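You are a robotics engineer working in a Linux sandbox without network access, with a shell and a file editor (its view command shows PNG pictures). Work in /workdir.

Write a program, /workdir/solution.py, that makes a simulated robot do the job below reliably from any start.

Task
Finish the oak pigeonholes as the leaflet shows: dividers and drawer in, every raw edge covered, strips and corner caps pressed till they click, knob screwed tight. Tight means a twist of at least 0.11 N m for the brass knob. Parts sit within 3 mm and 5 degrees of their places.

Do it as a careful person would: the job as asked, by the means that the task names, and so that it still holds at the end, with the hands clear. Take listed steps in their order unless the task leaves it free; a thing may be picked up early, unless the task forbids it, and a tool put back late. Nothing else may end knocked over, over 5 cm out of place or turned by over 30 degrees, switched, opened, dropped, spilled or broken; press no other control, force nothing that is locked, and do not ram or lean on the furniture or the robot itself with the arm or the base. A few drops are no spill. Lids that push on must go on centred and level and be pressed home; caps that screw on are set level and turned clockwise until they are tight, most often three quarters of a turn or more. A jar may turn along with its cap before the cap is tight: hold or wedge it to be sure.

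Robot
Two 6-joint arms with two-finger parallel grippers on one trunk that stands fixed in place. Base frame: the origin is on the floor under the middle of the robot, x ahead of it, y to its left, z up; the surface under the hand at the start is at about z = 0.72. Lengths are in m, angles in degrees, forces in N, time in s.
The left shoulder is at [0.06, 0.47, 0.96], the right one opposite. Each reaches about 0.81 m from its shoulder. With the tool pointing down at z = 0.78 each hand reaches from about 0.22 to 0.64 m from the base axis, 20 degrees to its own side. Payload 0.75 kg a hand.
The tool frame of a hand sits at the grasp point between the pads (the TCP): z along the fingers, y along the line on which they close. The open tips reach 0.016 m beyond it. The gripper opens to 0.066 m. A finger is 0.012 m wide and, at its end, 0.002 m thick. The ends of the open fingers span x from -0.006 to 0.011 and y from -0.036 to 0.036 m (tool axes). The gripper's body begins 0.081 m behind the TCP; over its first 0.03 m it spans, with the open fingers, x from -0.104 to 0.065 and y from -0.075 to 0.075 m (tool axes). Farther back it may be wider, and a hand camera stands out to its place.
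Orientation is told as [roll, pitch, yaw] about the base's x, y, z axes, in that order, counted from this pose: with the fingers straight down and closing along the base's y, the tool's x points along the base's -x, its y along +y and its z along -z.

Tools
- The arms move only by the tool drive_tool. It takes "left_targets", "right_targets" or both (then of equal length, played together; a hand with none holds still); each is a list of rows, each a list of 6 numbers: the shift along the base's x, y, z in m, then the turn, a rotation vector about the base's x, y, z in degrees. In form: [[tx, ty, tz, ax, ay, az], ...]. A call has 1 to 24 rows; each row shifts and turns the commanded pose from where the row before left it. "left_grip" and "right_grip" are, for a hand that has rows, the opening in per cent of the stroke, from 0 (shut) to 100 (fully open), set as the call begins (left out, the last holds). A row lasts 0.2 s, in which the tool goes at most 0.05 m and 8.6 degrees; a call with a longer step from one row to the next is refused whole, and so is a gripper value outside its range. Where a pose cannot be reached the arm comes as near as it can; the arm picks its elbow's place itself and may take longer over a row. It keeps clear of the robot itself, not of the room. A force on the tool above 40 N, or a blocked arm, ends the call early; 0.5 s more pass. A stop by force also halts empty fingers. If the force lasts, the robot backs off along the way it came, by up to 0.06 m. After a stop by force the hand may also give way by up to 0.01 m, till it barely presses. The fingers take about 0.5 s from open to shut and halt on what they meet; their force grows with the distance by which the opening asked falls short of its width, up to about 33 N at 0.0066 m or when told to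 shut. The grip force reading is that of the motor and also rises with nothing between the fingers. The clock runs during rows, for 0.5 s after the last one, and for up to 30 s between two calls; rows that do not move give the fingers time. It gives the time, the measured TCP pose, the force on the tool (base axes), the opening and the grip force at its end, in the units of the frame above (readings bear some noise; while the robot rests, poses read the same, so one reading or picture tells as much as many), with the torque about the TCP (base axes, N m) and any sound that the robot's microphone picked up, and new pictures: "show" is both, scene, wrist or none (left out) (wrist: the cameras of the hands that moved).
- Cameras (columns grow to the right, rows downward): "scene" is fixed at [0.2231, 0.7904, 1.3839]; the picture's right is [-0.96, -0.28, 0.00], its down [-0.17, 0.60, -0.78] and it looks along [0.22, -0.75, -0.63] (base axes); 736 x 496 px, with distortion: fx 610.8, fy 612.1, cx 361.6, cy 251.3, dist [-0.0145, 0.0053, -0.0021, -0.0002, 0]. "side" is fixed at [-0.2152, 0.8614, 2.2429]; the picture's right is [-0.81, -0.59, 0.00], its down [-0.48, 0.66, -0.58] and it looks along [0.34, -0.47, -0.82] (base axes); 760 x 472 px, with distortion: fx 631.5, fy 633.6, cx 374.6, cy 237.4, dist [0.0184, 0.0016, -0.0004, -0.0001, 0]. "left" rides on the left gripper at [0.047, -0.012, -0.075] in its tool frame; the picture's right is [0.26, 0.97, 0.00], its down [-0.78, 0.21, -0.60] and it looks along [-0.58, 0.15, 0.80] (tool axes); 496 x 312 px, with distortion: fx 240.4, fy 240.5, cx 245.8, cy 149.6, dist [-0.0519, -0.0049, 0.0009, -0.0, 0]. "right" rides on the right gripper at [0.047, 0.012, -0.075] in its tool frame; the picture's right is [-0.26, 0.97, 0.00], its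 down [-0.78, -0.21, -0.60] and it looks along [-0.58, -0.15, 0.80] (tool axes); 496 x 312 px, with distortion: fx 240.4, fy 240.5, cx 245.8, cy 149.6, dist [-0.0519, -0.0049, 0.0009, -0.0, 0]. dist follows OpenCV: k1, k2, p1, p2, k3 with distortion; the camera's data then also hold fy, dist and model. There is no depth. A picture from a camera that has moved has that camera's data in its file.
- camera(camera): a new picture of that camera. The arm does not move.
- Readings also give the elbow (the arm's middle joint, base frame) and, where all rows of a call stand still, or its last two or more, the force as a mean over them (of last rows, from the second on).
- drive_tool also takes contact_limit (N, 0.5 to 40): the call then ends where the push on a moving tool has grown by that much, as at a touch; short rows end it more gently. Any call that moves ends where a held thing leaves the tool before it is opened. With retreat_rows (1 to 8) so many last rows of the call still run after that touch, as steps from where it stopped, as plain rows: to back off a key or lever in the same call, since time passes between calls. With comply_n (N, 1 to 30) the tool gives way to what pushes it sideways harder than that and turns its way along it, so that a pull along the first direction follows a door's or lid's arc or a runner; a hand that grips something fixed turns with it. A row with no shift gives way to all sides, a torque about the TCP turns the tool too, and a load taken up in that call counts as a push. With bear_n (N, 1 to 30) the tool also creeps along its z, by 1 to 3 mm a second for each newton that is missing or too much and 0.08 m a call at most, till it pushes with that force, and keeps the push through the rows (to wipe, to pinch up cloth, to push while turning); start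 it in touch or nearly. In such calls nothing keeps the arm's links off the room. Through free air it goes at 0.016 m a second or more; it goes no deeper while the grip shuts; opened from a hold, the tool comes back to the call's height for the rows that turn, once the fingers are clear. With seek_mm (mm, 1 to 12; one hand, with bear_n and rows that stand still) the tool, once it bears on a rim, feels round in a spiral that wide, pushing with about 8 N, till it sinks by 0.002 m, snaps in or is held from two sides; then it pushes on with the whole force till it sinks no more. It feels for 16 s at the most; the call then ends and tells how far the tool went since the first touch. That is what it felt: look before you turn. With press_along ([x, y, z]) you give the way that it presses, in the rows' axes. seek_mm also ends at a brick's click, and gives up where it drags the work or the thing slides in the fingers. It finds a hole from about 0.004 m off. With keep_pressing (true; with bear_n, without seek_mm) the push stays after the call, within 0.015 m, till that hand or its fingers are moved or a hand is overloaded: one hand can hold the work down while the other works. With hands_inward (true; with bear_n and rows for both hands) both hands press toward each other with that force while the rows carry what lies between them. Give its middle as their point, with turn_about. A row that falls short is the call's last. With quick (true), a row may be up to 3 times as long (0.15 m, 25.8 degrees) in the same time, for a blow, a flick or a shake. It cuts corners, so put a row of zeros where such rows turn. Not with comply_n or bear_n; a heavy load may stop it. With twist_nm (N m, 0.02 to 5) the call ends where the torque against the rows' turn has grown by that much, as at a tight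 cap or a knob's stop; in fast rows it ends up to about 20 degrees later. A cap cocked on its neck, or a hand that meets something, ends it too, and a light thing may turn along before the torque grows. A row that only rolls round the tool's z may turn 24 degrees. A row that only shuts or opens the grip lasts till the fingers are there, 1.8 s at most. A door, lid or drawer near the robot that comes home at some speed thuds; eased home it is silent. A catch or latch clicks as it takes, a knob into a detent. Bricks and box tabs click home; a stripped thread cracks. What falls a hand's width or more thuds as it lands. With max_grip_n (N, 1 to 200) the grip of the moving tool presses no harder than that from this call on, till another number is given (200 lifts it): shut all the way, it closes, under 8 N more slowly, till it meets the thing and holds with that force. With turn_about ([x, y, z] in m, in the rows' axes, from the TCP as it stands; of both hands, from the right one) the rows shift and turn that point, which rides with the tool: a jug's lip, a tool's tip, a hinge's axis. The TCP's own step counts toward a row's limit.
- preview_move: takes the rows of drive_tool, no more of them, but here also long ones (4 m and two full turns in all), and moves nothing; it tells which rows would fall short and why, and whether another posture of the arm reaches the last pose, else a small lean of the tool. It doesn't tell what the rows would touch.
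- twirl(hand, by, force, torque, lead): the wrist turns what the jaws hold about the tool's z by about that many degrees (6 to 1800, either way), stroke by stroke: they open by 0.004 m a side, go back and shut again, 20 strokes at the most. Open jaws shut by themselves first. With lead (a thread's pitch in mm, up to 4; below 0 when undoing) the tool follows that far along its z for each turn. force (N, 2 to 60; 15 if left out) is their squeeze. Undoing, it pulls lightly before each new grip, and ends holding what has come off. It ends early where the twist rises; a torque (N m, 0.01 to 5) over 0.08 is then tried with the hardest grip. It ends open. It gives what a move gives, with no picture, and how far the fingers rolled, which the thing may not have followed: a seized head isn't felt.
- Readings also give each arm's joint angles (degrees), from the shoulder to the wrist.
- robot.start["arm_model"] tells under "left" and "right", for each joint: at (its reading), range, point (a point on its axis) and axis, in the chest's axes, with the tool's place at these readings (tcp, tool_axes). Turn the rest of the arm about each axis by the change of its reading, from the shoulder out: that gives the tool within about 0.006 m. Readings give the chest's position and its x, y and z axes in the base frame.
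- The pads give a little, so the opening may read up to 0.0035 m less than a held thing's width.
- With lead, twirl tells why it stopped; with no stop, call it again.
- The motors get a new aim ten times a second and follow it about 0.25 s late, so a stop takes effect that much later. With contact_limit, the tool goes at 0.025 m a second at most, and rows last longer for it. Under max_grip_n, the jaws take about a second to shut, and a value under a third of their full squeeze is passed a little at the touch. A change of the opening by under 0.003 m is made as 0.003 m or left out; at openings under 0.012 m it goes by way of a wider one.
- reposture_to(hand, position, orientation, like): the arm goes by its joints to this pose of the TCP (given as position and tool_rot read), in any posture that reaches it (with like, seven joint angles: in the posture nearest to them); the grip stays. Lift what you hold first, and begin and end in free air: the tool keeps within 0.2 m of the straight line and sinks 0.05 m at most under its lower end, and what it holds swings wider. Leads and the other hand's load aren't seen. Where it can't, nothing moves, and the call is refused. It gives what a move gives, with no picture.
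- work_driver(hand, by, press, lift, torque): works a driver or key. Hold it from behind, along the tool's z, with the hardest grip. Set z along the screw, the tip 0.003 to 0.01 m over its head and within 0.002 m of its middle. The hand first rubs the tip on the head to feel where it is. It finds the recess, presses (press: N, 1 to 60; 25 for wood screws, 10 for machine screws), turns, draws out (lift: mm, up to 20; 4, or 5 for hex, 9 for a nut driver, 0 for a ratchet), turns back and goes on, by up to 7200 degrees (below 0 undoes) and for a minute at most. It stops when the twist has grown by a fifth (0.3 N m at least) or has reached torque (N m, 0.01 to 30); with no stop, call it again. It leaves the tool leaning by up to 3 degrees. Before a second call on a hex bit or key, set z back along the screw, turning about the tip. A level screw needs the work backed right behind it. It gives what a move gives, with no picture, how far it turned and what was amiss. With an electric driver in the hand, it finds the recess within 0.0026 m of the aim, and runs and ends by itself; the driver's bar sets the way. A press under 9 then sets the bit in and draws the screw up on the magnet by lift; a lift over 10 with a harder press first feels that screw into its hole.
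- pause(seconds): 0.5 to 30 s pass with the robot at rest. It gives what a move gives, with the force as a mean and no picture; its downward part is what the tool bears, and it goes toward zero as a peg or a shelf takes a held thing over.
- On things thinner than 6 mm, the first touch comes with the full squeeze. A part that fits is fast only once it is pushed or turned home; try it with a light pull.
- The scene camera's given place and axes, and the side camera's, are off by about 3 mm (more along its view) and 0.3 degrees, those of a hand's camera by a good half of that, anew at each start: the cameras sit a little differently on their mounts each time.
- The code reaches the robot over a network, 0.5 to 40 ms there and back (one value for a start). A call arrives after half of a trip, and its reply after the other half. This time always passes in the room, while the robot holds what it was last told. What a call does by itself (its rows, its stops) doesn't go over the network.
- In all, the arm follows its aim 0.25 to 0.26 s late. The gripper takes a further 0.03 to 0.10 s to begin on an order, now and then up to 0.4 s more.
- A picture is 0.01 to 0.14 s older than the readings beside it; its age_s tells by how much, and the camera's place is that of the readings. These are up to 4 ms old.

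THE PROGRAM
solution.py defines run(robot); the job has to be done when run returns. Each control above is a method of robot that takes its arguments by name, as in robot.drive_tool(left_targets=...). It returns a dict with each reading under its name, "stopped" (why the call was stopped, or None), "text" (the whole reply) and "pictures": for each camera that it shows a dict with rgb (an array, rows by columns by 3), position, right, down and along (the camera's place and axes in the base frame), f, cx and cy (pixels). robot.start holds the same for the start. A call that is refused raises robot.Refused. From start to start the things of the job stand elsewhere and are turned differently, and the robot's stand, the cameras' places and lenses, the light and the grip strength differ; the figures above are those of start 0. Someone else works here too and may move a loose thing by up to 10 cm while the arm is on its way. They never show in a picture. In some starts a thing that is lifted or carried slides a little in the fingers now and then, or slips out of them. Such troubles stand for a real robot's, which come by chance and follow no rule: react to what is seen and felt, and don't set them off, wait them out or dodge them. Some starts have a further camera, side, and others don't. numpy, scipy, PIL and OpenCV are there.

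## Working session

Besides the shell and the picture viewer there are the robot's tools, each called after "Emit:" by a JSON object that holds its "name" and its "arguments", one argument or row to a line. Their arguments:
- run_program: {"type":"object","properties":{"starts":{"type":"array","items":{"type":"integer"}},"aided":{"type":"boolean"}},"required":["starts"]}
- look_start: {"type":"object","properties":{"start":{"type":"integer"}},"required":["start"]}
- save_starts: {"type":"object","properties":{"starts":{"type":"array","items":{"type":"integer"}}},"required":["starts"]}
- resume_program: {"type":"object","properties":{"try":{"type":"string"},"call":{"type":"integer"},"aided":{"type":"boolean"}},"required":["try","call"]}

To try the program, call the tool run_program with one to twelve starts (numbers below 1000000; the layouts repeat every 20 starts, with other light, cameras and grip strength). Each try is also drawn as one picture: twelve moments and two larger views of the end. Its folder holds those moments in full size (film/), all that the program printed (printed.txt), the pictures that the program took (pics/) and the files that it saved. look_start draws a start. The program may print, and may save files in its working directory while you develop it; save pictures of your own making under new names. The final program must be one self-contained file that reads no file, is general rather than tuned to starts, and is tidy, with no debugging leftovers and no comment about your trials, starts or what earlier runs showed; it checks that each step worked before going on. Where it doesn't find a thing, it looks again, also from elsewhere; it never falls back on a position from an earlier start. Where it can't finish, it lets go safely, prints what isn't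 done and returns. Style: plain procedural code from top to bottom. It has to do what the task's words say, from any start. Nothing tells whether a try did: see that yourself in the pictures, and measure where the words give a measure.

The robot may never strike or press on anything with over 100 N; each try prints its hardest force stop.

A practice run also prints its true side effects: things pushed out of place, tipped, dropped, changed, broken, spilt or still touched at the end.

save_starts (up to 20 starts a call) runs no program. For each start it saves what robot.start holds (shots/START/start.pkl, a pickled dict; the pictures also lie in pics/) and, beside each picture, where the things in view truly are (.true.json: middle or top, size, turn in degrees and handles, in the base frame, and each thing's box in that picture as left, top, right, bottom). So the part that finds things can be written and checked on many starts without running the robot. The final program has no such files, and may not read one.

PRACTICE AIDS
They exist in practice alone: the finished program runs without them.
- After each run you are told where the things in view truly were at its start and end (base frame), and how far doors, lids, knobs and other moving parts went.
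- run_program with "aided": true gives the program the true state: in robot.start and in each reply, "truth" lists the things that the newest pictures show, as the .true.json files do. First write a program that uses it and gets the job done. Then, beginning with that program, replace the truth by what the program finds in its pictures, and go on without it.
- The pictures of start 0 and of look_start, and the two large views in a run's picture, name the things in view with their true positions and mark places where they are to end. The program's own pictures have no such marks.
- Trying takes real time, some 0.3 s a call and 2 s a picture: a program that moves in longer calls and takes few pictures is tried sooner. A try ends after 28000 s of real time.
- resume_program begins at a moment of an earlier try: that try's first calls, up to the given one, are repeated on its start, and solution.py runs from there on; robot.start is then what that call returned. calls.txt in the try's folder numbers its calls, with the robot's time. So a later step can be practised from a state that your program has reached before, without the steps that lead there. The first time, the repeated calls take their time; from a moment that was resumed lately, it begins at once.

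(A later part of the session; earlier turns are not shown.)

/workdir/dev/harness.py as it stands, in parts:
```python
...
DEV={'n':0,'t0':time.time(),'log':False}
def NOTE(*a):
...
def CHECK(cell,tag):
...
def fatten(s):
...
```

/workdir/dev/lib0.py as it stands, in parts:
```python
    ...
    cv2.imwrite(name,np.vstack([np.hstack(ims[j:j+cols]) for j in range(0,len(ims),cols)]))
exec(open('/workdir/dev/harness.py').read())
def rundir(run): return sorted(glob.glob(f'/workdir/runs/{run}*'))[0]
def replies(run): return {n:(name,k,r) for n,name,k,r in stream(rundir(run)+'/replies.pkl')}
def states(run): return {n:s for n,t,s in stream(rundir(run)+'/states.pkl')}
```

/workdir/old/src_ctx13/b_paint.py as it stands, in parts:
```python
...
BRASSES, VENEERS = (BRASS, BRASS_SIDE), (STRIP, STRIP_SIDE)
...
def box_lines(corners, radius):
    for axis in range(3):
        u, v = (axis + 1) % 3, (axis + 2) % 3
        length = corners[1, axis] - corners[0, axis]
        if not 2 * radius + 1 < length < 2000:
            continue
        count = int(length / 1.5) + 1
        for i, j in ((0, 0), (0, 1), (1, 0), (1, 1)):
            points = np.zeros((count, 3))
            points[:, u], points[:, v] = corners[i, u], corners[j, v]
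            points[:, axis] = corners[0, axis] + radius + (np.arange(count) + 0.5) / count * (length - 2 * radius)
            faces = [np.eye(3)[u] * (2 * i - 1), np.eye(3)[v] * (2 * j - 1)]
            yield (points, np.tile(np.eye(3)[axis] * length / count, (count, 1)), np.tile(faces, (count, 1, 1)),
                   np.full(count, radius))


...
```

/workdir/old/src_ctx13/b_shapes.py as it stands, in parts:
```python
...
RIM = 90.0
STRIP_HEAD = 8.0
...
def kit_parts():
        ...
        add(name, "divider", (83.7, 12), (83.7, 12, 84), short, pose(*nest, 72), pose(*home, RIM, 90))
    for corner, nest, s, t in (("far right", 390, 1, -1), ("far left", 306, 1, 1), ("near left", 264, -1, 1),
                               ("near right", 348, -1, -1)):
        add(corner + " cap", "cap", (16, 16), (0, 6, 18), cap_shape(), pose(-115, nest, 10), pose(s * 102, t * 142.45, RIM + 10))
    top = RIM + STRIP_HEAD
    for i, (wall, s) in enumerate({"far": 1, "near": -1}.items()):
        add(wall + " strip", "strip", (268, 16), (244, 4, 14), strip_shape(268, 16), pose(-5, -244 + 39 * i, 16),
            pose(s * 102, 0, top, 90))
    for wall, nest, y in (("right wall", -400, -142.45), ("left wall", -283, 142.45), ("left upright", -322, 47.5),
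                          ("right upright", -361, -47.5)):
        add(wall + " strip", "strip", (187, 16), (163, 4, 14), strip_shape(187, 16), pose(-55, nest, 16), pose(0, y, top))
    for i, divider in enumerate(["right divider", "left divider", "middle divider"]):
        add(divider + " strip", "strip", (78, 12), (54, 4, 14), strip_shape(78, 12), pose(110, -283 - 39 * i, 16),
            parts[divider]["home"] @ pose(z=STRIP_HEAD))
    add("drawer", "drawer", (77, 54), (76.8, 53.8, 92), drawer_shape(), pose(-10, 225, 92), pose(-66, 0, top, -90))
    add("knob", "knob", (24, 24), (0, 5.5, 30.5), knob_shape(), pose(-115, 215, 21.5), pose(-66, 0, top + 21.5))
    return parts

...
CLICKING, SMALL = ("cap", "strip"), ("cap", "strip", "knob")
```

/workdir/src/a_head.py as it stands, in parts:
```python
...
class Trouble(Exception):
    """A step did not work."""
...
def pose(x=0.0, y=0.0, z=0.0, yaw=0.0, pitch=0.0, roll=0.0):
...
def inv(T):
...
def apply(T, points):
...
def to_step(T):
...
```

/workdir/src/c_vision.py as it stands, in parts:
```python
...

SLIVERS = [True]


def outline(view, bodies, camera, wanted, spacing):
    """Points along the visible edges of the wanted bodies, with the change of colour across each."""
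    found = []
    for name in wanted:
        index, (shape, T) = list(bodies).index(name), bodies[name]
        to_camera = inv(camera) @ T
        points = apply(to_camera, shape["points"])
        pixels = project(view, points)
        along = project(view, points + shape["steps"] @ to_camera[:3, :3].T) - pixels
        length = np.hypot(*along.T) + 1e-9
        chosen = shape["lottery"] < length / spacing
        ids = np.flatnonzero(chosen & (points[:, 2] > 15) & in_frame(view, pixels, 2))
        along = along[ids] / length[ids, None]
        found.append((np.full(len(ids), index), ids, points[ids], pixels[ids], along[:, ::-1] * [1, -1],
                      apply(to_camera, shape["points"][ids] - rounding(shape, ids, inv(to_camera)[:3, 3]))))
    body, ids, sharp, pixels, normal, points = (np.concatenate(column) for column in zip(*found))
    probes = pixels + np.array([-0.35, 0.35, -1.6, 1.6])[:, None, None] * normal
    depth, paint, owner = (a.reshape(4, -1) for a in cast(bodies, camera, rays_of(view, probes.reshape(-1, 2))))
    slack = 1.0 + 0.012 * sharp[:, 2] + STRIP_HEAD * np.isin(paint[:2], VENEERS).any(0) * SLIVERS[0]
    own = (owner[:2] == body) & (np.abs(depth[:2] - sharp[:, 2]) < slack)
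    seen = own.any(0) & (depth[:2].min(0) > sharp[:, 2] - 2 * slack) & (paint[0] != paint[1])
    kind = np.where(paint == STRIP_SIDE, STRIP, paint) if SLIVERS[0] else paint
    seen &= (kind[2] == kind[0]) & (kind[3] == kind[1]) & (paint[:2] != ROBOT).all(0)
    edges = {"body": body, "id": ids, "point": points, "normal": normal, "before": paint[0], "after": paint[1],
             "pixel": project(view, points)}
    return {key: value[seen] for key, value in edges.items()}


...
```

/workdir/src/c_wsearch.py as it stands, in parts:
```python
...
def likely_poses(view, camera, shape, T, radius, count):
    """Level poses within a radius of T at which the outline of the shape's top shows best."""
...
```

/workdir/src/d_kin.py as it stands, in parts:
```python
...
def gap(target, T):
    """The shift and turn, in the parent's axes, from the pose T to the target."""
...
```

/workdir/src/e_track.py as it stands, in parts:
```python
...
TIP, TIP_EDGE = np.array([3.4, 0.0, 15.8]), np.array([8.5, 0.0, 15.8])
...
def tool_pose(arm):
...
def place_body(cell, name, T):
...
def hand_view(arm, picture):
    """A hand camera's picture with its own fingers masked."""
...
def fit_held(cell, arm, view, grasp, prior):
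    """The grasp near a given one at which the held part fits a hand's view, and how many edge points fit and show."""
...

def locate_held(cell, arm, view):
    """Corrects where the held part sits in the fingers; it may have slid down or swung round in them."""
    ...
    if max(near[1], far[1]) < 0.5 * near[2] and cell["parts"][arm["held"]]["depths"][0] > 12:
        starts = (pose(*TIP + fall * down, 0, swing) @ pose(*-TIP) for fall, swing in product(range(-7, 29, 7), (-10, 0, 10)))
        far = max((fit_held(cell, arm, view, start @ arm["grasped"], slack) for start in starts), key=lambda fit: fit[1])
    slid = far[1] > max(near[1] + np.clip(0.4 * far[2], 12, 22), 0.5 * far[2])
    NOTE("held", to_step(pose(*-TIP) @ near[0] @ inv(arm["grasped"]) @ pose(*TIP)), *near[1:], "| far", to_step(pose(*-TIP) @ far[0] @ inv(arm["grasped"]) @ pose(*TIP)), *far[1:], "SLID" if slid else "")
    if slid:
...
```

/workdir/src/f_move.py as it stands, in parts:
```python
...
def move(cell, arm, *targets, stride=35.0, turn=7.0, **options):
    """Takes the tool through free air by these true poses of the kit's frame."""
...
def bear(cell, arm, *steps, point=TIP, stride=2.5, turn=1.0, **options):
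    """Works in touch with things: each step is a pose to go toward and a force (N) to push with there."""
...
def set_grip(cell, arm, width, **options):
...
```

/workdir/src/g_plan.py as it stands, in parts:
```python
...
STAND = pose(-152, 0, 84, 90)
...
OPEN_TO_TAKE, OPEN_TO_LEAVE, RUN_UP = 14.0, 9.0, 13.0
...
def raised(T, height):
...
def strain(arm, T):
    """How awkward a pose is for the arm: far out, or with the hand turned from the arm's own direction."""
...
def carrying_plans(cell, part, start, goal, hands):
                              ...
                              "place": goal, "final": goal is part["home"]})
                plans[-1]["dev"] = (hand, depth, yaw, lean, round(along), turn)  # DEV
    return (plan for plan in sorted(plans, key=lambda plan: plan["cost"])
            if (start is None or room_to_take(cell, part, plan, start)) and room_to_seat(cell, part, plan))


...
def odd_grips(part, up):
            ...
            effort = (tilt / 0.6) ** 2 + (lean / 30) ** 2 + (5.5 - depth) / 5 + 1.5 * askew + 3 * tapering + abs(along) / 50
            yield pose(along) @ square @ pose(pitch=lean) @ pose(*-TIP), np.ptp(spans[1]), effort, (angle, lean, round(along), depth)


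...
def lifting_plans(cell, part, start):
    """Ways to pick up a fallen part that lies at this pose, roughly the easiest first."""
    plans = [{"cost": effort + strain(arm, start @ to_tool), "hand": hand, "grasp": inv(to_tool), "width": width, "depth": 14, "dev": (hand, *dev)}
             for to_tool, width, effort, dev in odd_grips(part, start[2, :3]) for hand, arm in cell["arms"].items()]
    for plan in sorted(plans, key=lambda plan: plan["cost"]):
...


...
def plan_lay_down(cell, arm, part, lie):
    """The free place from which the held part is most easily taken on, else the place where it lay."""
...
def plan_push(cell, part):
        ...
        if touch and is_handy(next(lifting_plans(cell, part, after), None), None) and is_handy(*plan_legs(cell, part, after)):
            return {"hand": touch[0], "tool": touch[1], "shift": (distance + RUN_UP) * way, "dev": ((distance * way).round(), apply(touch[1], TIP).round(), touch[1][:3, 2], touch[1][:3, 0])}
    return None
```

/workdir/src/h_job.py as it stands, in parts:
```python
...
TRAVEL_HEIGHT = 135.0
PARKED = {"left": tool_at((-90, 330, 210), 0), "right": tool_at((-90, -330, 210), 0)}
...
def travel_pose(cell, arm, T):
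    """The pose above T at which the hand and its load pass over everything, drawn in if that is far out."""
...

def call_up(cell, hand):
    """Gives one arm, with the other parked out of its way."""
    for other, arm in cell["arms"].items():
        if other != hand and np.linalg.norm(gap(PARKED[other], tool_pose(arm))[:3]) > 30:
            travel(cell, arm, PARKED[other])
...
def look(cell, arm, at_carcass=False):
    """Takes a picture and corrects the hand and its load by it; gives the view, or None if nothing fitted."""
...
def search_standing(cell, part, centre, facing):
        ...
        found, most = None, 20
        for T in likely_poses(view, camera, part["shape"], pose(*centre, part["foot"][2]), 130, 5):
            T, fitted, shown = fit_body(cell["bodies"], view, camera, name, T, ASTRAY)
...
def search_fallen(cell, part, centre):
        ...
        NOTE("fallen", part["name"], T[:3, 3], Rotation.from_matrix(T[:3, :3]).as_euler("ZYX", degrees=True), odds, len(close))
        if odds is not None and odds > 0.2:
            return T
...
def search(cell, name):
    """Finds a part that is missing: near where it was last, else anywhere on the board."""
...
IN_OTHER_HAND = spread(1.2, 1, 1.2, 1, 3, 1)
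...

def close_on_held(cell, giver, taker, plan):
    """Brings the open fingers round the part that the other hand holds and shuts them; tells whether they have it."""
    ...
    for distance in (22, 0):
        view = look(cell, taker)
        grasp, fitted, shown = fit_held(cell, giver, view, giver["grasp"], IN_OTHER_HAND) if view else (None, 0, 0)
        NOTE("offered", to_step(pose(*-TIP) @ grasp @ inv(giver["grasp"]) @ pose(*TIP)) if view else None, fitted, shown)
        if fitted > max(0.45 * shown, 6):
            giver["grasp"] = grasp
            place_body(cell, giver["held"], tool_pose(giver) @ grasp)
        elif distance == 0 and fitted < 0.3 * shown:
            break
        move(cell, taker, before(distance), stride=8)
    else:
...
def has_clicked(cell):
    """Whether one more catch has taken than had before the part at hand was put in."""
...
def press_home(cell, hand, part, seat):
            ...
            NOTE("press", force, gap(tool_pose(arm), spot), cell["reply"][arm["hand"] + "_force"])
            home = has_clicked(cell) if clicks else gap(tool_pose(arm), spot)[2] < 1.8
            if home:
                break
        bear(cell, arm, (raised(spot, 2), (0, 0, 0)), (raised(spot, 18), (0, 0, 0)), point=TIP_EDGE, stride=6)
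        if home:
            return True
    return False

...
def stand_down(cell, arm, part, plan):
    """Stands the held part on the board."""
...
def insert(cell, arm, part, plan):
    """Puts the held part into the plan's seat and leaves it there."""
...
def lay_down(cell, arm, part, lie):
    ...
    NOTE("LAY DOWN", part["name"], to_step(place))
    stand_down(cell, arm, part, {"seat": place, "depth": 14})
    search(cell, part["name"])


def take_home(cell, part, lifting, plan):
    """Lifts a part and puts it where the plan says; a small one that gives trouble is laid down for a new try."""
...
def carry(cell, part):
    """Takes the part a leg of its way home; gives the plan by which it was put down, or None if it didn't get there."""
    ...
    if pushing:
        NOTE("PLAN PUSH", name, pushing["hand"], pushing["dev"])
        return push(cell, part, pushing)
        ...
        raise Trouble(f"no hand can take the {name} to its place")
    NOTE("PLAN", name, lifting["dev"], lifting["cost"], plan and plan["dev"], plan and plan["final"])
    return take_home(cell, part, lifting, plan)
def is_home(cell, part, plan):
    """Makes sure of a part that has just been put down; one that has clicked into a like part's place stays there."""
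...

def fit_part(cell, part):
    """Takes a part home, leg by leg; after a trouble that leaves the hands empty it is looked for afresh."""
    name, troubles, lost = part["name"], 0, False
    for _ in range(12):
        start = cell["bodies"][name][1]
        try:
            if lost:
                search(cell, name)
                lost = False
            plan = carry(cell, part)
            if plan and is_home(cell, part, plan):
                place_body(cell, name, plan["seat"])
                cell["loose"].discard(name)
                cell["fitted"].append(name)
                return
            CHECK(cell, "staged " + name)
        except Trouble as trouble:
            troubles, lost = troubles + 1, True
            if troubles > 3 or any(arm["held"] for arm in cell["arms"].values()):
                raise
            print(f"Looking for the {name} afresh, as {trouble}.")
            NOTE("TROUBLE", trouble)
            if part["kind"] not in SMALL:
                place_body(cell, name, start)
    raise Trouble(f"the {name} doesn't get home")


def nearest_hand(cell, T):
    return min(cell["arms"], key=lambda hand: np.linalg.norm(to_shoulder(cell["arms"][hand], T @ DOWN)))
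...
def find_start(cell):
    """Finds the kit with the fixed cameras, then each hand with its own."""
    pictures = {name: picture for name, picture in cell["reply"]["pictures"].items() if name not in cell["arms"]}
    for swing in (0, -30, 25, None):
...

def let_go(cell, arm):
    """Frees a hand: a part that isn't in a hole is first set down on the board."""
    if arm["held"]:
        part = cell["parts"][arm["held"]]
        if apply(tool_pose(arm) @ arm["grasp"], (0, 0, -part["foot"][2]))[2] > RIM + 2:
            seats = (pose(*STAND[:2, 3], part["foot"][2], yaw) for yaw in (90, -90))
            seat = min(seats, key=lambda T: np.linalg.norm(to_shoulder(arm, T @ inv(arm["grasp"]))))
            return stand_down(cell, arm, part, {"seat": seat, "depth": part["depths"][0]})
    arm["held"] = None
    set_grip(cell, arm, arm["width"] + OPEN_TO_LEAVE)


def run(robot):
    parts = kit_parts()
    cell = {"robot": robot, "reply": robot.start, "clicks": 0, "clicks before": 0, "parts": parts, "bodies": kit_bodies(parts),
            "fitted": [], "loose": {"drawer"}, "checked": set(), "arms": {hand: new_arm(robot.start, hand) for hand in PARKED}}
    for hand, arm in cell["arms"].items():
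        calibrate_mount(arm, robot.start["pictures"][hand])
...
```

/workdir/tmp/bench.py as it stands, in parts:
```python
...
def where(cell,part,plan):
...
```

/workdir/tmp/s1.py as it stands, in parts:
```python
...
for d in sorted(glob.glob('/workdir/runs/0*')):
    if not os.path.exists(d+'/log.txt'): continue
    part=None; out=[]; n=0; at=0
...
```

```bash
cd /workdir; python3 - <<'E'
def sub(p,a,b,n=1):
    s=open(p).read(); assert s.count(a)==n,(p,a,s.count(a)); open(p,'w').write(s.replace(a,b))
v='src/c_vision.py'
sub(v,'SLIVERS = [True]\n\n\n','')
sub(v,'''    slack = 1.0 + 0.012 * sharp[:, 2] + STRIP_HEAD * np.isin(paint[:2], VENEERS).any(0) * SLIVERS[0]
''','''    # A strip's side is often seen as a mere sliver, and then counts as one with its top.
    kind = np.where(paint == STRIP_SIDE, STRIP, paint)
    slack = 1.0 + 0.012 * sharp[:, 2] + STRIP_HEAD * (kind[:2] == STRIP).any(0)
''')
sub(v,'''    kind = np.where(paint == STRIP_SIDE, STRIP, paint) if SLIVERS[0] else paint
''','')
b='src/b_shapes.py'
sub(b,'''(("right wall", -400, -142.45), ("left wall", -283, 142.45), ("left upright", -322, 47.5),
                          ("right upright", -361, -47.5)):''','''(("right wall", -400, -142.45), ("left wall", -283, 142.45), ("right upright", -361, -47.5),
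                          ("left upright", -322, 47.5)):''')
sub('src/b_paint.py','count = int(length / 1.5) + 1','count = int(length / 1.5) + 1')
e='src/e_track.py'
sub(e,'''def locate_held(cell''','''def fit_shifted(cell, arm, view, grasp, prior, falls, swings):
    """The best fit of a held part that may have slid down by some mm and swung round by some degrees in the fingers."""
    down = -tool_pose(arm)[2, :3] * (1, 0, 1)
    starts = (pose(*TIP + fall * down, 0, swing) @ pose(*-TIP) @ grasp for fall, swing in product(falls, swings))
    return max((fit_held(cell, arm, view, start, prior) for start in starts), key=lambda fit: fit[1])


def locate_held(cell''')
sub(e,'''        starts = (pose(*TIP + fall * down, 0, swing) @ pose(*-TIP) for fall, swing in product(range(-7, 29, 7), (-10, 0, 10)))
        far = max((fit_held(cell, arm, view, start @ arm["grasped"], slack) for start in starts), key=lambda fit: fit[1])
''','''        far = fit_shifted(cell, arm, view, arm["grasped"], slack, range(-7, 29, 7), (-10, 0, 10))
''')
h='src/h_job.py'
sub(h,'''        view = look(cell, taker)
        grasp, fitted, shown = fit_held(cell, giver, view, giver["grasp"], IN_OTHER_HAND) if view else (None, 0, 0)
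        NOTE("offered", to_step(pose(*-TIP) @ grasp @ inv(giver["grasp"]) @ pose(*TIP)) if view else None, fitted, shown)
        if fitted > max(0.45 * shown, 6):
            giver["grasp"] = grasp
            place_body(cell, giver["held"], tool_pose(giver) @ grasp)
        elif distance == 0 and fitted < 0.3 * shown:
            break
''','''        if not see_offered(cell, giver, taker) and distance == 0:
            break
''')
sub(h,'''def close_on_held(''','''def see_offered(cell, giver, taker):
    """Corrects how the offered part sits by the taking hand's picture; tells whether it can be about there."""
    view = look(cell, taker)
    if not view:
        return True
    grasp, fitted, shown = fit_held(cell, giver, view, giver["grasp"], IN_OTHER_HAND)
    if fitted < 0.85 * shown and cell["parts"][giver["held"]]["kind"] == "strip":
        swung = fit_shifted(cell, giver, view, giver["grasp"], IN_OTHER_HAND, (0,), (-27, -18, -9, 9, 18, 27))
        NOTE("swung", to_step(pose(*-TIP) @ swung[0] @ inv(giver["grasp"]) @ pose(*TIP)), *swung[1:], "against", fitted, shown)
        if swung[1] > fitted + 12 and swung[1] * shown > fitted * swung[2]:
            grasp, fitted, shown = swung
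    NOTE("offered", to_step(pose(*-TIP) @ grasp @ inv(giver["grasp"]) @ pose(*TIP)), fitted, shown)
    if fitted > max(0.45 * shown, 6):
        giver["grasp"] = giver["grasped"] = grasp
    place_body(cell, giver["held"], tool_pose(giver) @ giver["grasp"])
    return fitted >= 0.3 * shown


def close_on_held(''')
sub(h,'''        for T in likely_poses(view, camera, part["shape"], pose(*centre, part["foot"][2]), 130, 5):''',
'''        for T in [part["nest"], *likely_poses(view, camera, part["shape"], pose(*centre, part["foot"][2]), 130, 5)]:''')
sub(h,'odds is not None and odds > 0.2:','odds is not None and odds > 0.15:')
sub(h,'''            home = has_clicked(cell) if clicks else gap(tool_pose(arm), spot)[2] < 1.8
            if home:
                break
        bear(cell, arm, (raised(spot, 2), (0, 0, 0)), (raised(spot, 18), (0, 0, 0)), point=TIP_EDGE, stride=6)
        if home:
            return True
''','''            height = gap(tool_pose(arm), spot)[2]
            home, beside = (has_clicked(cell), height > 5.5) if clicks else (height < 1.8, False)
            if home or beside:
                break
        bear(cell, arm, (raised(spot, 2), (0, 0, 0)), (raised(spot, 18), (0, 0, 0)), point=TIP_EDGE, stride=6)
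        if home or beside:
            return home
''')
s=open(h).read()
i=s.index('def let_go'); j=s.index('def run(robot)')
s=s[:i]+s[j:]
s=s.replace('''def take_home(cell''','''def let_go(cell, arm):
    """Frees a hand and lifts it; a part that it holds aloft is first set down on the board."""
    part = cell["parts"].get(arm["held"])
    if part and apply(cell["bodies"][part["name"]][1], part["shape"]["points"])[:, 2].min() > RIM + 2:
        seats = [pose(*STAND[:2, 3], part["foot"][2], yaw) for yaw in (90, -90)]
        seat = min(seats, key=lambda T: strain(arm, T @ inv(arm["grasp"])))
        if part["kind"] in SMALL:
            seat = plan_lay_down(cell, arm, part, raised(seat, -part["foot"][2] / 2) @ pose(roll=90))
        return stand_down(cell, arm, part, {"seat": seat, "depth": max(part["depths"][0], 14)})
    arm["held"] = None
    if arm["width"] > 1 and cell["reply"][arm["hand"] + "_grasp_force"] > 3:
        set_grip(cell, arm, arm["width"] + OPEN_TO_LEAVE)
    if apply(tool_pose(arm), TIP)[2] < TRAVEL_HEIGHT - 10:
        move(cell, arm, raised(tool_pose(arm), 30), stride=10)


def take_home(cell''')
a=s.index('def fit_part'); b_=s.index('def nearest_hand')
s=s[:a]+'''def fit_part(cell, part):
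    """Takes a part home, leg by leg; after a trouble it is let go and looked for afresh."""
    name, troubles, lost = part["name"], 0, False
    for _ in range(12):
        try:
            if lost:
                for arm in cell["arms"].values():
                    let_go(cell, arm)
                search(cell, name)
                lost = False
            plan = carry(cell, part)
            if plan and is_home(cell, part, plan):
                place_body(cell, name, plan["seat"])
                cell["loose"].discard(name)
                cell["fitted"].append(name)
                return
            CHECK(cell, "staged " + name)
        except Trouble as trouble:
            troubles, lost = troubles + 1, True
            if troubles > 3:
                raise
            print(f"Looking for the {name} afresh, as {trouble}.")
            NOTE("TROUBLE", trouble)
    raise Trouble(f"the {name} doesn't get home")


'''+s[b_:]
s=s.replace('NOTE("PLAN PUSH", name, pushing["hand"], pushing["dev"])','NOTE("PLAN PUSH", name, pushing["hand"], pushing["shift"], to_step(pushing["tool"]))')
s=s.replace('NOTE("PLAN", name, lifting["dev"], lifting["cost"], plan and plan["dev"], plan and plan["final"])','NOTE("PLAN", name, lifting["hand"], lifting["cost"], apply(inv(lifting["grasp"]), TIP), lifting["grasp"][2, :3], plan and (plan["hand"], plan["final"]))')
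open(h,'w').write(s)
g='src/g_plan.py'
sub(g,'''                plans[-1]["dev"] = (hand, depth, yaw, lean, round(along), turn)  # DEV
''','')
sub(g,''', effort, (angle, lean, round(along), depth)''',', effort')
sub(g,''', "depth": 14, "dev": (hand, *dev)}
             for to_tool, width, effort, dev in''',''', "depth": 14}
             for to_tool, width, effort in''')
sub(g,''', "dev": ((distance * way).round(), apply(touch[1], TIP).round(), touch[1][:3, 2], touch[1][:3, 0])}''','}')
E
grep -n "dev\|DEV\|COUNT" src/*.py; cat src/c_wsearch.py src/c_xfallen.py src/d_kin.py
```

```text
# ---------------------------------------------------------------- searching

def top_view(view, camera, centre, half, scale):
    """The picture's changes of colour along x and y on the level plane through the centre."""
    steps = np.arange(-half, half + 1) * scale
    points = apply(inv(camera), np.stack(np.broadcast_arrays(steps[None], steps[:, None], 0.0), -1) + centre)
    pixels = project(view, points)
    seen = in_frame(view, pixels, 3) & (points[..., 2] > 15) & (sample(view["robot"], pixels) == 0)
    colour = cv2.GaussianBlur(np.log(sample(view["rgb"], pixels) + 12) @ COLOUR_AXES.T, (0, 0), 1.0)
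    seen = ndimage.binary_erosion(seen, iterations=2)[..., None]
    return np.gradient(colour, axis=1) * seen, np.gradient(colour, axis=0) * seen


def likely_poses(view, camera, shape, T, radius, count):
    """Level poses within a radius of T at which the outline of the shape's top shows best."""
    points, steps = shape["points"], shape["steps"]
    top = (points[:, 2] > points[:, 2].max() - 0.01) & (np.abs(steps[:, 2]) < 1e-6)
    points, steps = points[top], steps[top]
    size = np.hypot(*points[:, :2].T).max()
    scale = max(0.7, size / 70)
    own, half = int(size / scale) + 2, int((size + radius) / scale) + 2
    along_x, along_y = top_view(view, camera, T[:3, 3] + (0, 0, points[0, 2]), half, scale)
    normals = np.radians(np.arange(12) * 15)
    strengths = [np.linalg.norm(along_x * np.cos(a) + along_y * np.sin(a), axis=2) for a in normals]
    strengths = [np.tanh((one - strengths[i - 6]) / 0.05).astype(np.float32) for i, one in enumerate(strengths)]
    yaws, scores = np.arange(0, 180, np.clip(np.degrees(2.5 * scale / size), 2, 15)), []
    for yaw in yaws:
        cells = np.round(apply(pose(yaw=yaw), points)[:, :2] / scale).astype(int) + own
        bins = np.round((np.degrees(np.arctan2(steps[:, 1], steps[:, 0])) + yaw + 90) / 15).astype(int) % 12
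        score = 0
        for i in np.unique(bins):
            template = np.zeros((2 * own + 1, 2 * own + 1), np.float32)
            template[cells[bins == i, 1], cells[bins == i, 0]] = 1
            score = score + cv2.matchTemplate(strengths[i], template, cv2.TM_CCORR)
        scores.append(score)
    best, which = np.max(scores, 0), np.argmax(scores, 0)
    rows, columns = np.nonzero(best == ndimage.maximum_filter(best, int(8 / scale) | 1))
    order = np.argsort(-best[rows, columns])[:count]
    return [pose(*(T[:2, 3] + (np.array([column, row]) + own - half) * scale), T[2, 3], yaws[which[row, column]] + flip)
            for row, column in zip(rows[order], columns[order]) for flip in (0, 180)]


def find_kit(bodies, picture):
    """The kit's pose in the base frame from a fixed camera's picture, or None."""
    view = read_picture(picture)
    found, most = None, 250
    for kit in likely_poses(view, view["stated"], bodies["carcass"][0], pose(450, 0, TABLE_TOP + 18), 250, 5):
        for prior in (spread(5, 5, 6, 0.3, 0.3, 1.5), spread(2, 2, 3, 0.2, 0.2, 0.5)):
            camera = inv(kit) @ view["stated"]
            step, _, fitted, shown = match(view, bodies, camera, list(bodies), pose(), prior, "camera")
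            kit = kit @ inv(from_step(step))
            NOTE("kit", to_step(kit), fitted, shown)
            if fitted < 0.4 * shown:
                break
        if fitted > max(most, 0.55 * shown):
            found, most = kit, fitted
            if fitted > 0.7 * shown:
                break
    return found


def fit_body(bodies, view, camera, name, T, prior):
    """The pose near T at which a body fits the picture best, and how many of its edge points fit and are in view."""
    step, _, fitted, shown = match(view, {**bodies, name: (bodies[name][0], T)}, camera, [name], T, prior, "bodies")
    return T @ from_step(step), fitted, shown


# ---------------------------------------------------------------- finding a part that has fallen

HUE_AXES = np.array([(0.33, 0.34, 0.33), (1.0, -1.6, 0.6), (0.0, 1.0, -1.0)]).T
HUES = np.log(COLOURS + 6) @ HUE_AXES
HUE_SPREAD = (0.35, 0.035, 0.16)
LOOKS = {"veneer": (HUES[STRIP] - (0.2, 0, -0.03), (0.45, 0.04, 0.18)),
         "brass": (HUES[BRASS], (0.7, 0.16, 0.35))}
SHADING, FACETS, SINKING, TOPPLING = 0.35, 0.15, 0.1, 0.035
COMPASS = np.array([pose(yaw=yaw)[:3, 0] for yaw in range(0, 360, 15)])
HEAD = pose(z=-5)


def add_clues(view, camera, bodies, part):
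    """Adds to a view how much more each pixel looks like the part than like the drawing (-1 to 1)."""
    look = "veneer" if part["kind"] == "strip" else "brass"
    rows, columns = np.mgrid[0.5:view["size"][1]:2, 0.5:view["size"][0]:2]
    maps = cast(bodies, camera, rays_of(view, np.c_[columns.ravel(), rows.ravel()]))
    depth, drawn = (cv2.resize(one.reshape(rows.shape).astype(np.float32), view["size"], interpolation=cv2.INTER_NEAREST)
                    for one in maps[:2])
    drawn, free = drawn.astype(int), view["robot"] == 0
    hue = np.log(cv2.GaussianBlur(view["rgb"], (0, 0), 0.8) + 6) @ HUE_AXES
    plain = free & np.isin(drawn, (BOARD, RAW))
    hue -= np.median((hue - HUES[drawn])[plain], 0)
    usual = HUES.copy()
    for paint in np.flatnonzero(np.bincount(drawn[free]) > 2500):
        usual[paint] = np.median(hue[free & (drawn == paint)], 0)
    alien = np.sum(((hue - usual[drawn]) / HUE_SPREAD) ** 2, 2)
    unlike = np.sum(((hue - LOOKS[look][0]) / LOOKS[look][1]) ** 2, 2)
    same = np.isin(drawn, (*VENEERS, FRONT) if look == "veneer" else BRASSES) | (drawn == NOTHING)
    odds = np.tanh((np.where(same, np.minimum(unlike, 8), np.minimum(alien, 11) - 1) - unlike) / 6)
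    return {**view, "camera": camera, "depth": depth, "odds": (odds * free).astype(np.float32), "light": hue[..., 0],
            "alike": free & (unlike < 8)}


def odds_at(views, points):
    """The summed odds of the views that can see each point."""
    total = 0
    for view in views:
        local = apply(inv(view["camera"]), points.reshape(-1, 3))
        pixels = project(view, local)
        seen = in_frame(view, pixels, 1) & (local[:, 2] > 15) & (local[:, 2] < sample(view["depth"], pixels) + 2)
        total = total + seen * sample(view["odds"], pixels)
    return total.reshape(points.shape[:-1])


def rough_pose(views, part, centre, reach):
    """The pose of the middle of a fallen part's head, with x along a strip, and the mean odds there."""
    grid = np.moveaxis(np.mgrid[-reach:reach:4, -reach:reach:4, -14:130:4], 0, -1) + (*centre[:2], 0)
    odds = ndimage.uniform_filter(odds_at(views, grid), 3 if part["kind"] != "strip" else 1).ravel()
    grid, length = grid.reshape(-1, 3), part["size"][0]
    if part["kind"] != "strip":
        return pose(*grid[odds.argmax()]), odds.max()
    ends = np.random.default_rng(0).choice(grid[np.argsort(-odds)[:int(3 * length)]], (2, 2000))
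    ways = ends[1] - ends[0] + (0.1, 0, 0)
    ways /= np.linalg.norm(ways, axis=1, keepdims=True)
    lines = ends[0][:, None] + ways[:, None] * np.arange(-length, length, 4)[:, None]
    odds = ndimage.uniform_filter1d(odds_at(views, lines), int(length / 4), axis=1, mode="constant")
    best, middle = np.unravel_index(odds.argmax(), odds.shape)
    x, y, z = ways[best]
    return pose(*lines[best, middle], np.degrees(np.arctan2(y, x)), -np.degrees(np.arcsin(z))), odds.max()


def patches(views, part, T, count):
    """Some rays of each view that pass near a part's rough pose, with their clues."""
    half = np.array([part["size"][0] / 2 + 16, 20, 20])
    found = []
    for view in views:
        pixels = np.random.default_rng(0).permutation(np.argwhere(view["robot"] == 0))
        rays = rays_of(view, pixels[:, ::-1].astype(float))
        local = inv(T) @ view["camera"]
        near, far = slabs(local[:3, 3], 1 / (rays @ local[:3, :3].T + 1e-9), -half, half)
        hit = np.flatnonzero((near.max(1) < far.min(1)) & (near.max(1) > 0))
        rows, columns = pixels[hit[:count]].T
        found.append({"camera": view["camera"], "rays": rays[hit[:count]], "weight": max(len(hit) / count, 1),
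                      **{key: view[key][rows, columns] for key in ("depth", "odds", "light", "alike")}})
    return found


def cover(clues, part, T):
    """Sums over the pixels that the part would cover at this pose: their number, their odds and how they fit its faces."""
    blocks = [(lo, hi, np.arange(3), cuts, radius) for lo, hi, _, cuts, radius in part["shape"]["blocks"]]
    drums = [(top, r, h, (3, 2), rounded) for top, r, h, paints, rounded in part["shape"]["drums"] if GREY not in paints]
    sums = np.array([1.0, 0.0, 0.0])
    for clue in clues:
        depth, face, _ = cast({"part": ({"blocks": blocks, "drums": drums}, T)}, clue["camera"], clue["rays"])
        seen = depth < clue["depth"] + 1
        face, light = face[seen & clue["alike"]], clue["light"][seen & clue["alike"]]
        shading = 0.0
        if len(face) > 20:
            # Each face is evenly lit, and differently from the next.
            shares, light = np.bincount(face) / len(face), light - light.mean()
            explained = np.sum((np.bincount(face, light) / len(face)) ** 2 / (shares + 1e-9)) / (light.var() + 0.01)
            shading = len(face) * (SHADING * explained - FACETS * (1 - shares @ shares))
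        sums += clue["weight"] * np.array([seen.sum(), clue["odds"][seen].sum(), shading])
    return sums


def solid_map(bodies, part, T):
    """How deep each point about a part's rough pose lies in a body (below 0: off it), mm by mm, and the grid's frame."""
    half = np.array([part["size"][0] // 2 + 24, 32, 32])
    frame, deepest = T @ pose(*-half), np.zeros((2 * half).astype(int))
    points = apply(frame, np.argwhere(deepest == 0))

    def inside(points, lo, hi):
        return np.minimum(points - lo, hi - points).min(1)

    for shape, place in bodies.values():
        local = apply(inv(place), points)
        least, most = local.min(0), local.max(0)
        for lo, hi, _, cuts, _ in shape["blocks"]:
            if np.all(lo < most) and np.all(hi > least):
                within = np.flatnonzero(inside(local, lo, hi) > 0)
                holes = [np.hypot(*(local[within] - top)[:, :2].T) - r for top, r, h, _, _ in shape["drums"] if not h]
                depths = [inside(local[within], lo, hi)] + [-inside(local[within], p, q) for p, q, _ in cuts] + holes
                deepest.flat[within] = np.maximum(deepest.flat[within], np.min(depths, 0))
    return deepest - np.maximum(ndimage.distance_transform_edt(deepest == 0) - 1, 0), frame


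def best_cover(clues, solids, part, T, area, stride, tries):
    """The pose near T at which the part covers most evidence, propped up on all sides and sunk into nothing."""
    turn = np.degrees(2 / part["size"][0])
    scale = stride * np.array([1, 1, 1, 7, turn, turn])
    shape = part["shape"]
    points = (shape["points"] - 0.3 * shape["radii"][:, None] * shape["faces"].sum(1))[shape["lottery"] < 300 / len(shape["points"])]

    def moved(step):
        return T @ HEAD @ from_step(step * scale) @ inv(HEAD)

    def loss(step):
        at = moved(step)
        sunk = ndimage.map_coordinates(solids[0], apply(inv(solids[1]) @ at, points).T, order=1, mode="nearest")
        beyond = COMPASS @ (apply(at, points) - (at @ HEAD)[:3, 3]).T > 0
        unpropped = np.where(beyond, -sunk, 99).min(1).max()
        unrest = SINKING * max(sunk.max() - 0.3, 0) + TOPPLING * max(unpropped - 0.3, 0)
        return unrest - cover(clues, part, at)[1:].sum() / area

    best = optimize.minimize(loss, np.zeros(6), method="Nelder-Mead",
                             options={"initial_simplex": np.eye(7, 6) - 0.15, "maxfev": tries, "adaptive": True})
    return best.fun, moved(best.x)


def fallen_pose(views, bodies, part, rough, places):
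    """The pose of a fallen part, however it lies; it may also sit in one of the given places."""
    if part["kind"] == "strip":
        lies = [pose(roll=roll) for roll in range(0, 360, 45)]
    else:
        lies = [pose(yaw=yaw, pitch=pitch) for pitch in (0, 55, 90, 180) for yaw in range(0, 360 if pitch % 180 else 90, 30)]
    fits = [(0, rough @ lie @ inv(HEAD)) for lie in lies]
    fits += [(0, place) for place in places if np.linalg.norm(place[:3, 3] - rough[:3, 3]) < 20]
    solids = solid_map(bodies, part, rough)
    for keep, rays, stride, tries in ((len(fits), 1000, 3.0, 110), (7, 2500, 2.0, 160), (3, 5000, 1.0, 200)):
        clues = patches(views, part, fits[0][1] @ HEAD, rays)
        area = cover(clues, part, fits[0][1])[0]
        fits = sorted((best_cover(clues, solids, part, T, area, stride, tries) for _, T in fits[:keep]), key=lambda fit: fit[0])
        NOTE("fits", *[f"{m:.3f}:{np.degrees(np.arctan2(T[2, 1] if part['kind'] == 'strip' else np.hypot(T[2, 0], T[2, 1]), T[2, 2])):.0f}" for m, T in fits[:8]])
    return fits[0][1]


def evidence(views, part, T):
    """The mean odds over the part's outline at this pose, or None if it is out of sight."""
    area, odds, _ = cover(patches(views, part, T @ HEAD, 4000), part, T)
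    return odds / area if area > 100 else None


# ---------------------------------------------------------------- the arms' joints

JOINTS = [0, 1, 3, 4, 5, 6]
SOFTNESS = np.array([1.0, 0.28, 0.27, 1.8, 1.05, 5.3])
SAG = np.array([0.0, 0.15, 0.12, 0.35, 0.35, 0.35])
FRICTION = np.array([0.28, 0.0, 0.38, 0.11, 0.12, 0.25])
LOAD_FRICTION = np.array([0.0, 0.62, 0.0, 0.0, 0.0, 0.0])
DOWN = np.diag([-1.0, 1.0, -1.0, 1.0])


def arm_geometry(start, hand):
    model = start["arm_model"][hand]
    chest = np.array(start["chest position"])
    tool = np.eye(4)
    tool[:3, :3] = Rotation.from_matrix(np.array(model["tool_axes"]).T).as_matrix()
    tool[:3, 3] = (model["tcp"] + chest) * 1000
    axes = np.array(model["axis"])[JOINTS]
    return {"at": np.array(model["at"])[JOINTS], "range": np.array(model["range"])[JOINTS], "tool": tool,
            "points": (np.array(model["point"])[JOINTS] + chest) * 1000,
            "axes": axes / np.linalg.norm(axes, axis=1, keepdims=True)}


def forward(geometry, joints):
    """The tool's pose, its motion (mm, degrees; base axes) per degree of each joint, and the joints' places."""
    turns = Rotation.from_rotvec(geometry["axes"] * np.radians(joints - geometry["at"])[:, None]).as_matrix()
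    T, axes, points = np.eye(4), [], []
    for turn, axis, point in zip(turns, geometry["axes"], geometry["points"]):
        axes.append(T[:3, :3] @ axis)
        points.append(apply(T, point))
        link = np.eye(4)
        link[:3, :3], link[:3, 3] = turn, point - turn @ point
        T = T @ link
    T, axes, points = T @ geometry["tool"], np.array(axes), np.array(points)
    return T, np.r_[np.radians(np.cross(axes, T[:3, 3] - points)).T, axes.T], points


def gap(target, T):
    """The shift and turn, in the parent's axes, from the pose T to the target."""
    turn = Rotation.from_matrix(target[:3, :3] @ T[:3, :3].T).as_rotvec()
    return np.r_[target[:3, 3] - T[:3, 3], np.degrees(turn)]


def inverse(geometry, target, joints):
    """Joint angles for a pose, and by how much they miss it."""
    joints = np.array(joints, float)
    for _ in range(60):
        T, J, _ = forward(geometry, joints)
        miss = gap(target, T)
        if np.abs(miss).max() < 1e-3:
            break
        step = np.linalg.solve(J.T @ J + 1e-4 * np.eye(6), J.T @ miss)
        joints += step / max(1.0, np.abs(step).max() / 12)
        joints[2] = max(joints[2], 14.0)
    return joints, np.abs(miss).max()


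def read_tool(reply, hand):
    return pose(*np.array(reply[hand + "_position"]) * 1000, *reply[hand + "_tool_rot"][::-1]) @ DOWN


def droop(geometry, joints):
    """By how many degrees the arm's own weight holds each joint behind its aim."""
    T, J, points = forward(geometry, joints)
    torque = np.zeros(6)
    for carriers, mass, centre in ((2, 0.8, (points[1] + points[2]) / 2), (4, 0.7, (points[2] + points[4]) / 2),
                                   (6, 1.0, apply(T, (-20, 10, -120)))):
        lever = np.cross(centre - points[:carriers], (0, 0, 9.81e-3 * mass))
        torque[:carriers] += np.sum(lever * J[3:, :carriers].T, 1)
    return SAG * torque


def aim_for(geometry, joints, slack, load=0.0):
    """The command under which the joints come to these angles, moving in the directions of the slack."""
    sag = droop(geometry, joints)
    return forward(geometry, joints + sag + (FRICTION + LOAD_FRICTION * np.abs(sag)) * slack + load)[0]
```

```bash
cd /workdir; python3 - <<'E'
def sub(p,a,b,n=1):
    s=open(p).read(); assert s.count(a)==n,(p,a,s.count(a)); open(p,'w').write(s.replace(a,b))
sub('src/h_job.py','''    if apply(tool_pose(arm), TIP)[2] < TRAVEL_HEIGHT - 10:
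        move(cell, arm, raised(tool_pose(arm), 30), stride=10)
''','''    if not is_parked(arm):
        move(cell, arm, travel_pose(cell, arm, raised(tool_pose(arm), 45)), stride=15)
''')
sub('src/h_job.py','''        if other != hand and np.linalg.norm(gap(PARKED[other], tool_pose(arm))[:3]) > 30:''','''        if other != hand and not is_parked(arm):''')
sub('src/h_job.py','''def call_up(cell''','''def is_parked(arm):
    return np.linalg.norm(gap(PARKED[arm["hand"]], tool_pose(arm))[:3]) < 30


def call_up(cell''')
E
cat > tmp/o4.py <<'E'
import sys; sys.path.insert(0,'/workdir/dev')
from lib0 import *
import re
for run in sys.argv[1:]:
    L=[l for l in open(rundir(run)+'/log.txt') if ' offered ' in l]
    if not L: continue
    Rp=replies(run); S=states(run)
    for l in L:
        n=int(l.split()[0]); c=fatten(S[n]); (h,p),=Rp[n][2]['pictures'].items(); a=c['arms'][h]; g=c['arms']['left' if h=='right' else 'right']
        if 'strip' not in g['held']: continue
        v=hand_view(a,p); st=lambda gr: to_step(pose(*-TIP)@gr@inv(g['grasp'])@pose(*TIP)).round(1)
        gr,f,s=fit_held(c,g,v,g['grasp'],IN_OTHER_HAND); o=''
        if f<.85*s:
            w=fit_shifted(c,g,v,g['grasp'],IN_OTHER_HAND,(0,),(-27,-18,-9,9,18,27)); o=f"{st(w[0])} {w[1]}/{w[2]} {'TAKEN' if w[1]>f+12 and w[1]*s>f*w[2] else ''}"
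        print(run[-3:],n,g['held'][:10],' '.join(l.split()[2:]),'|',st(gr),f'{f}/{s}','|',o)
E
(OMP_NUM_THREADS=1 python3 tmp/o4.py 042_start9{0,1,2,3} > tmp/a.txt &  OMP_NUM_THREADS=1 python3 tmp/o4.py 042_start9{5,6,7,8,9} 042_start100 > tmp/b.txt; wait); cat tmp/a.txt tmp/b.txt | tr -s ' ' | sed 's/\[ /[/g; s/ \]/]/g'
```

```text
t90 407 far strip [-0. 0.23 0.6 0.04 -0.29 -0.41] 67 77 | [0. 0.6 0.7 -0.9 -0.3 -0.6] 104/118 | 
t90 409 far strip [-0.36 0.54 0.29 0.2 0.26 -1.3] 81 85 | [-0.4 -0.1 0.2 -1. 0.3 -1.] 114/122 | 
t90 572 right wall [0.03 -0.16 -0.09 -0.04 -0.4 0.08] 37 54 | [-0.1 0.2 -0.4 -1.2 -0.3 0.2] 71/97 | [-0.1 0.3 -0.4 -1.2 -0.2 0.2] 72/97 
t90 574 right wall [0.18 0.14 0.22 -0.09 0.11 -0.26] 34 49 | [-0. 0.8 -0.1 -1.2 0.3 -0.] 62/90 | [0. 0.3 0.1 -2. 0.1 -0.2] 81/109 TAKEN
t90 644 right wall [-0.35 0.11 -0.65 -0.23 0.23 -0.07] 78 84 | [-0.3 0.3 -1.2 0.8 -1.2 -0.4] 105/118 | 
t90 646 right wall [0.24 -0.01 -0.05 0.03 -0.03 -0.02] 54 58 | [-1. 0.6 -2.3 0.1 0.9 0.2] 140/145 | 
t91 422 near strip [0.06 -0.44 -0.14 0.1 -0.28 0.23] 30 38 | [0.2 -1.3 -1.7 -1. 1.1 -0.3] 77/92 | [-0.2 -1.2 -1.5 -1.1 9. -0.7] 82/99 
t91 424 near strip [-0.04 0.34 -0.03 -0.06 0.5 -0.12] 42 47 | [0.5 -0.7 -3.6 -1. 3. -0.6] 67/72 | 
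t91 529 left wall [0.11 -0.43 -0.64 -0.15 0.5 -0.02] 48 61 | [-0.2 0.2 -2.3 1. -1.7 -0.7] 79/109 | [-0.2 0.3 0.4 1.4 -21.7 -1.7] 86/124 
t91 531 left wall [0.4 0.04 -0.34 -0.15 -0.87 -0.13] 52 58 | [-0.2 0.5 -2.9 0.9 -4.1 -0.7] 103/127 | [0.4 0.6 -2.6 1.5 -6.7 -1.] 102/144 
t92 506 right wall [0.06 0.11 0.04 -0.02 0.95 -0.07] 34 47 | [-0. -0.2 -0.7 -1. -2.7 0.2] 54/76 | [-0.6 -0.4 -1.9 -1.1 3.5 -0.2] 63/88 
t92 508 right wall [0.01 0.15 -0.08 0.01 -0.3 0.18] 26 45 | [-0. -0.2 -1.3 -0.5 -3.7 0.8] 52/66 | [-0.2 -0.1 0.5 -0. -6.8 1.1] 56/72 
t92 666 left uprig [0.12 0.62 -0.01 -0.13 0.25 0.09] 24 31 | [0.3 -0.7 -1.8 -0.6 2.8 -0.1] 35/53 | [0. -1. 0.8 0. 26.5 -1.1] 51/61 TAKEN
t92 668 left uprig [0.12 -0.1 -0.13 -0. -0.23 0.31] 21 25 | [-0.1 -1.3 -0.7 -0.3 3.8 0.2] 56/68 | [-0.1 -1.2 1.3 0.2 6.4 -0.] 56/67 
t93 411 near strip [0.01 0.09 1.18 -0.04 0.03 0.] 34 42 | [-0.1 0.6 0.9 -1.5 0.1 -0.] 87/104 | [0. 0.7 0.9 -1.5 0.1 0.] 90/106 
t93 413 near strip [-0.09 -0.06 -0.05 -0.06 0.11 0.15] 38 44 | [-0.7 1.7 -0.6 -1.5 0.1 0.6] 70/91 | [-0.8 1.8 -0.6 -1.4 0.2 0.6] 71/92 
t93 581 near strip [-0.09 0.12 -1. 0.01 0.09 -0.17] 66 78 | [-0.3 0.4 -0.8 0.9 0.1 -0.2] 88/108 | [-0.2 0.5 -0.8 1. 0.1 -0.1] 89/109 
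t93 583 near strip [-0.01 0.02 0.02 0.13 0.09 -0.06] 44 59 | [-0.4 1.1 0.4 1.1 0.1 0.2] 76/101 | [-0.4 1. 0.4 1.1 0.1 0.2] 77/101 
t95 662 right divi [0.05 0.53 -1.42 0.01 -0.17 -0.42] 26 26 | [-0.3 1. -2. -0.6 -0.5 -0.] 50/50 | 
t95 664 right divi [-0.46 0.79 0.12 -0.4 0.14 0.59] 42 42 | [-0.6 0.9 -0.4 -0.6 -0.4 0.7] 60/61 | 
t95 819 middle div [0.15 0.58 -0.3 -0.08 -1.7 -0.56] 17 18 | [0.1 0.5 -0.5 -0.3 -1.6 -0.1] 19/22 | 
t95 821 middle div [0.02 0.38 -0.15 -0.05 0.49 0.27] 15 23 | [0.1 0.1 -1.1 -0.5 -1.7 1.7] 19/30 | [0.5 -0.5 -1.6 -0.6 -8.3 1.8] 21/39 
t96 442 far strip [-0.28 -0.02 -0.62 0.03 -0.36 -0.21] 51 56 | [-0.3 -1.2 -1.1 1.1 -0.6 0.6] 104/117 | 
t96 444 far strip [0. -0. 0.03 0. 0.14 0.] 36 37 | [-0. -0.6 -0.1 0.7 -0.1 0.8] 58/94 | [-0. -0.2 0. 0.5 -0. 0.6] 62/98 
t96 619 left wall [-0.13 -0.03 0.08 -0.02 0.64 0.18] 34 37 | [-0.3 -0.2 0.1 -0.2 0.3 0.4] 50/59 | [-0.2 -1. -1.2 -0.7 11.6 -0.9] 62/88 
t96 621 left wall [0.07 -0.09 -0.03 0. -0.03 0.13] 36 42 | [0.5 -1.3 -2.6 -0.8 3.8 -0.1] 68/79 | 
t97 401 near strip [1.43 -0.46 0.77 -0.15 -2.49 -0.62] 56 63 | [1.4 -0.2 0.6 0. -3.2 -0.7] 57/83 | [-0.1 0.3 -0.7 0. -18.7 -3.6] 67/90 
t97 403 near strip [1.08 -0.74 0.78 0.09 -2.22 0.06] 66 71 | [1.1 -0.6 0.7 0.2 -2.4 0.1] 67/89 | [-0.4 0.1 -1.4 0.2 -16.3 -3.1] 89/113 TAKEN
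t97 411 near strip [-0.59 0.36 -0.48 -0.11 1.55 -0.21] 51 54 | [-0.7 0.7 -0.9 0.1 -0.2 -0.5] 55/75 | [0.3 1.1 0.2 0.1 -15.4 -3.2] 64/86 
t97 413 near strip [0.64 0.01 0.53 0. -1.6 0.17] 66 71 | [0.6 0.2 0.3 0.2 -2.5 -0.] 66/89 | [-0.8 0.8 -1.6 0.1 -15.5 -2.9] 83/104 TAKEN
t97 524 right wall [-0.02 -1.23 -1. -0.14 -2.46 -0.16] 60 63 | [-0. -1. -1.8 1.5 -4.8 -0.4] 103/107 | 
t97 526 right wall [0. -0.4 -0.11 0.01 0.47 -0.28] 32 39 | [0. 0. -1.3 0.4 -1.2 -0.5] 66/74 | 
t99 700 near strip [-0. 0.42 -0.13 -0.04 -0.55 0.22] 37 49 | [0.1 0.1 -0.5 -0.3 -3.3 0.6] 86/96 | 
t99 702 near strip [0. -0.12 0.04 0.01 -0.06 -0.03] 41 56 | [0. -0.4 -0.3 -0.1 -2.1 0.3] 87/102 | 
t99 949 left divid [0.01 -0.07 -0.97 0.06 0.61 -0.01] 7 13 | [0. 0.2 -1.7 -0.2 -0.1 0.2] 16/28 | [0.2 0.1 -1.3 0.1 -7.7 0.] 7/37 
t99 951 left divid [0.66 1.11 -0.62 -0.35 -0.18 0.42] 24 32 | [0.5 1.3 -1. -0.7 -0.5 0.7] 41/49 | [0.9 0.6 -1. -0.4 -6.3 -0.1] 32/81 
100 418 far strip [0.06 -0.24 -1.3 -0.03 0.35 0.44] 52 52 | [-0. -0.3 -1.2 -0.9 0.4 0.5] 92/94 | 
100 420 far strip [-0.11 -0.04 -0.32 -0. 0.09 -0.02] 53 55 | [-0.4 -0.5 0.1 -0.9 0. -0.1] 78/88 | 
100 776 middle div [-0.03 -0.47 -1.03 -0.05 -0.13 0.42] 21 24 | [-0.2 -0.7 -1. -0.4 -0.3 0.2] 29/33 | 
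100 778 middle div [-0.34 -0.9 0.24 -0.27 0.21 0.05] 34 38 | [-0.3 -0.9 0.2 -0.3 0.2 0.] 34/47 | [0.3 -0.3 -1. -0.1 4.6 0.1] 19/41 
```

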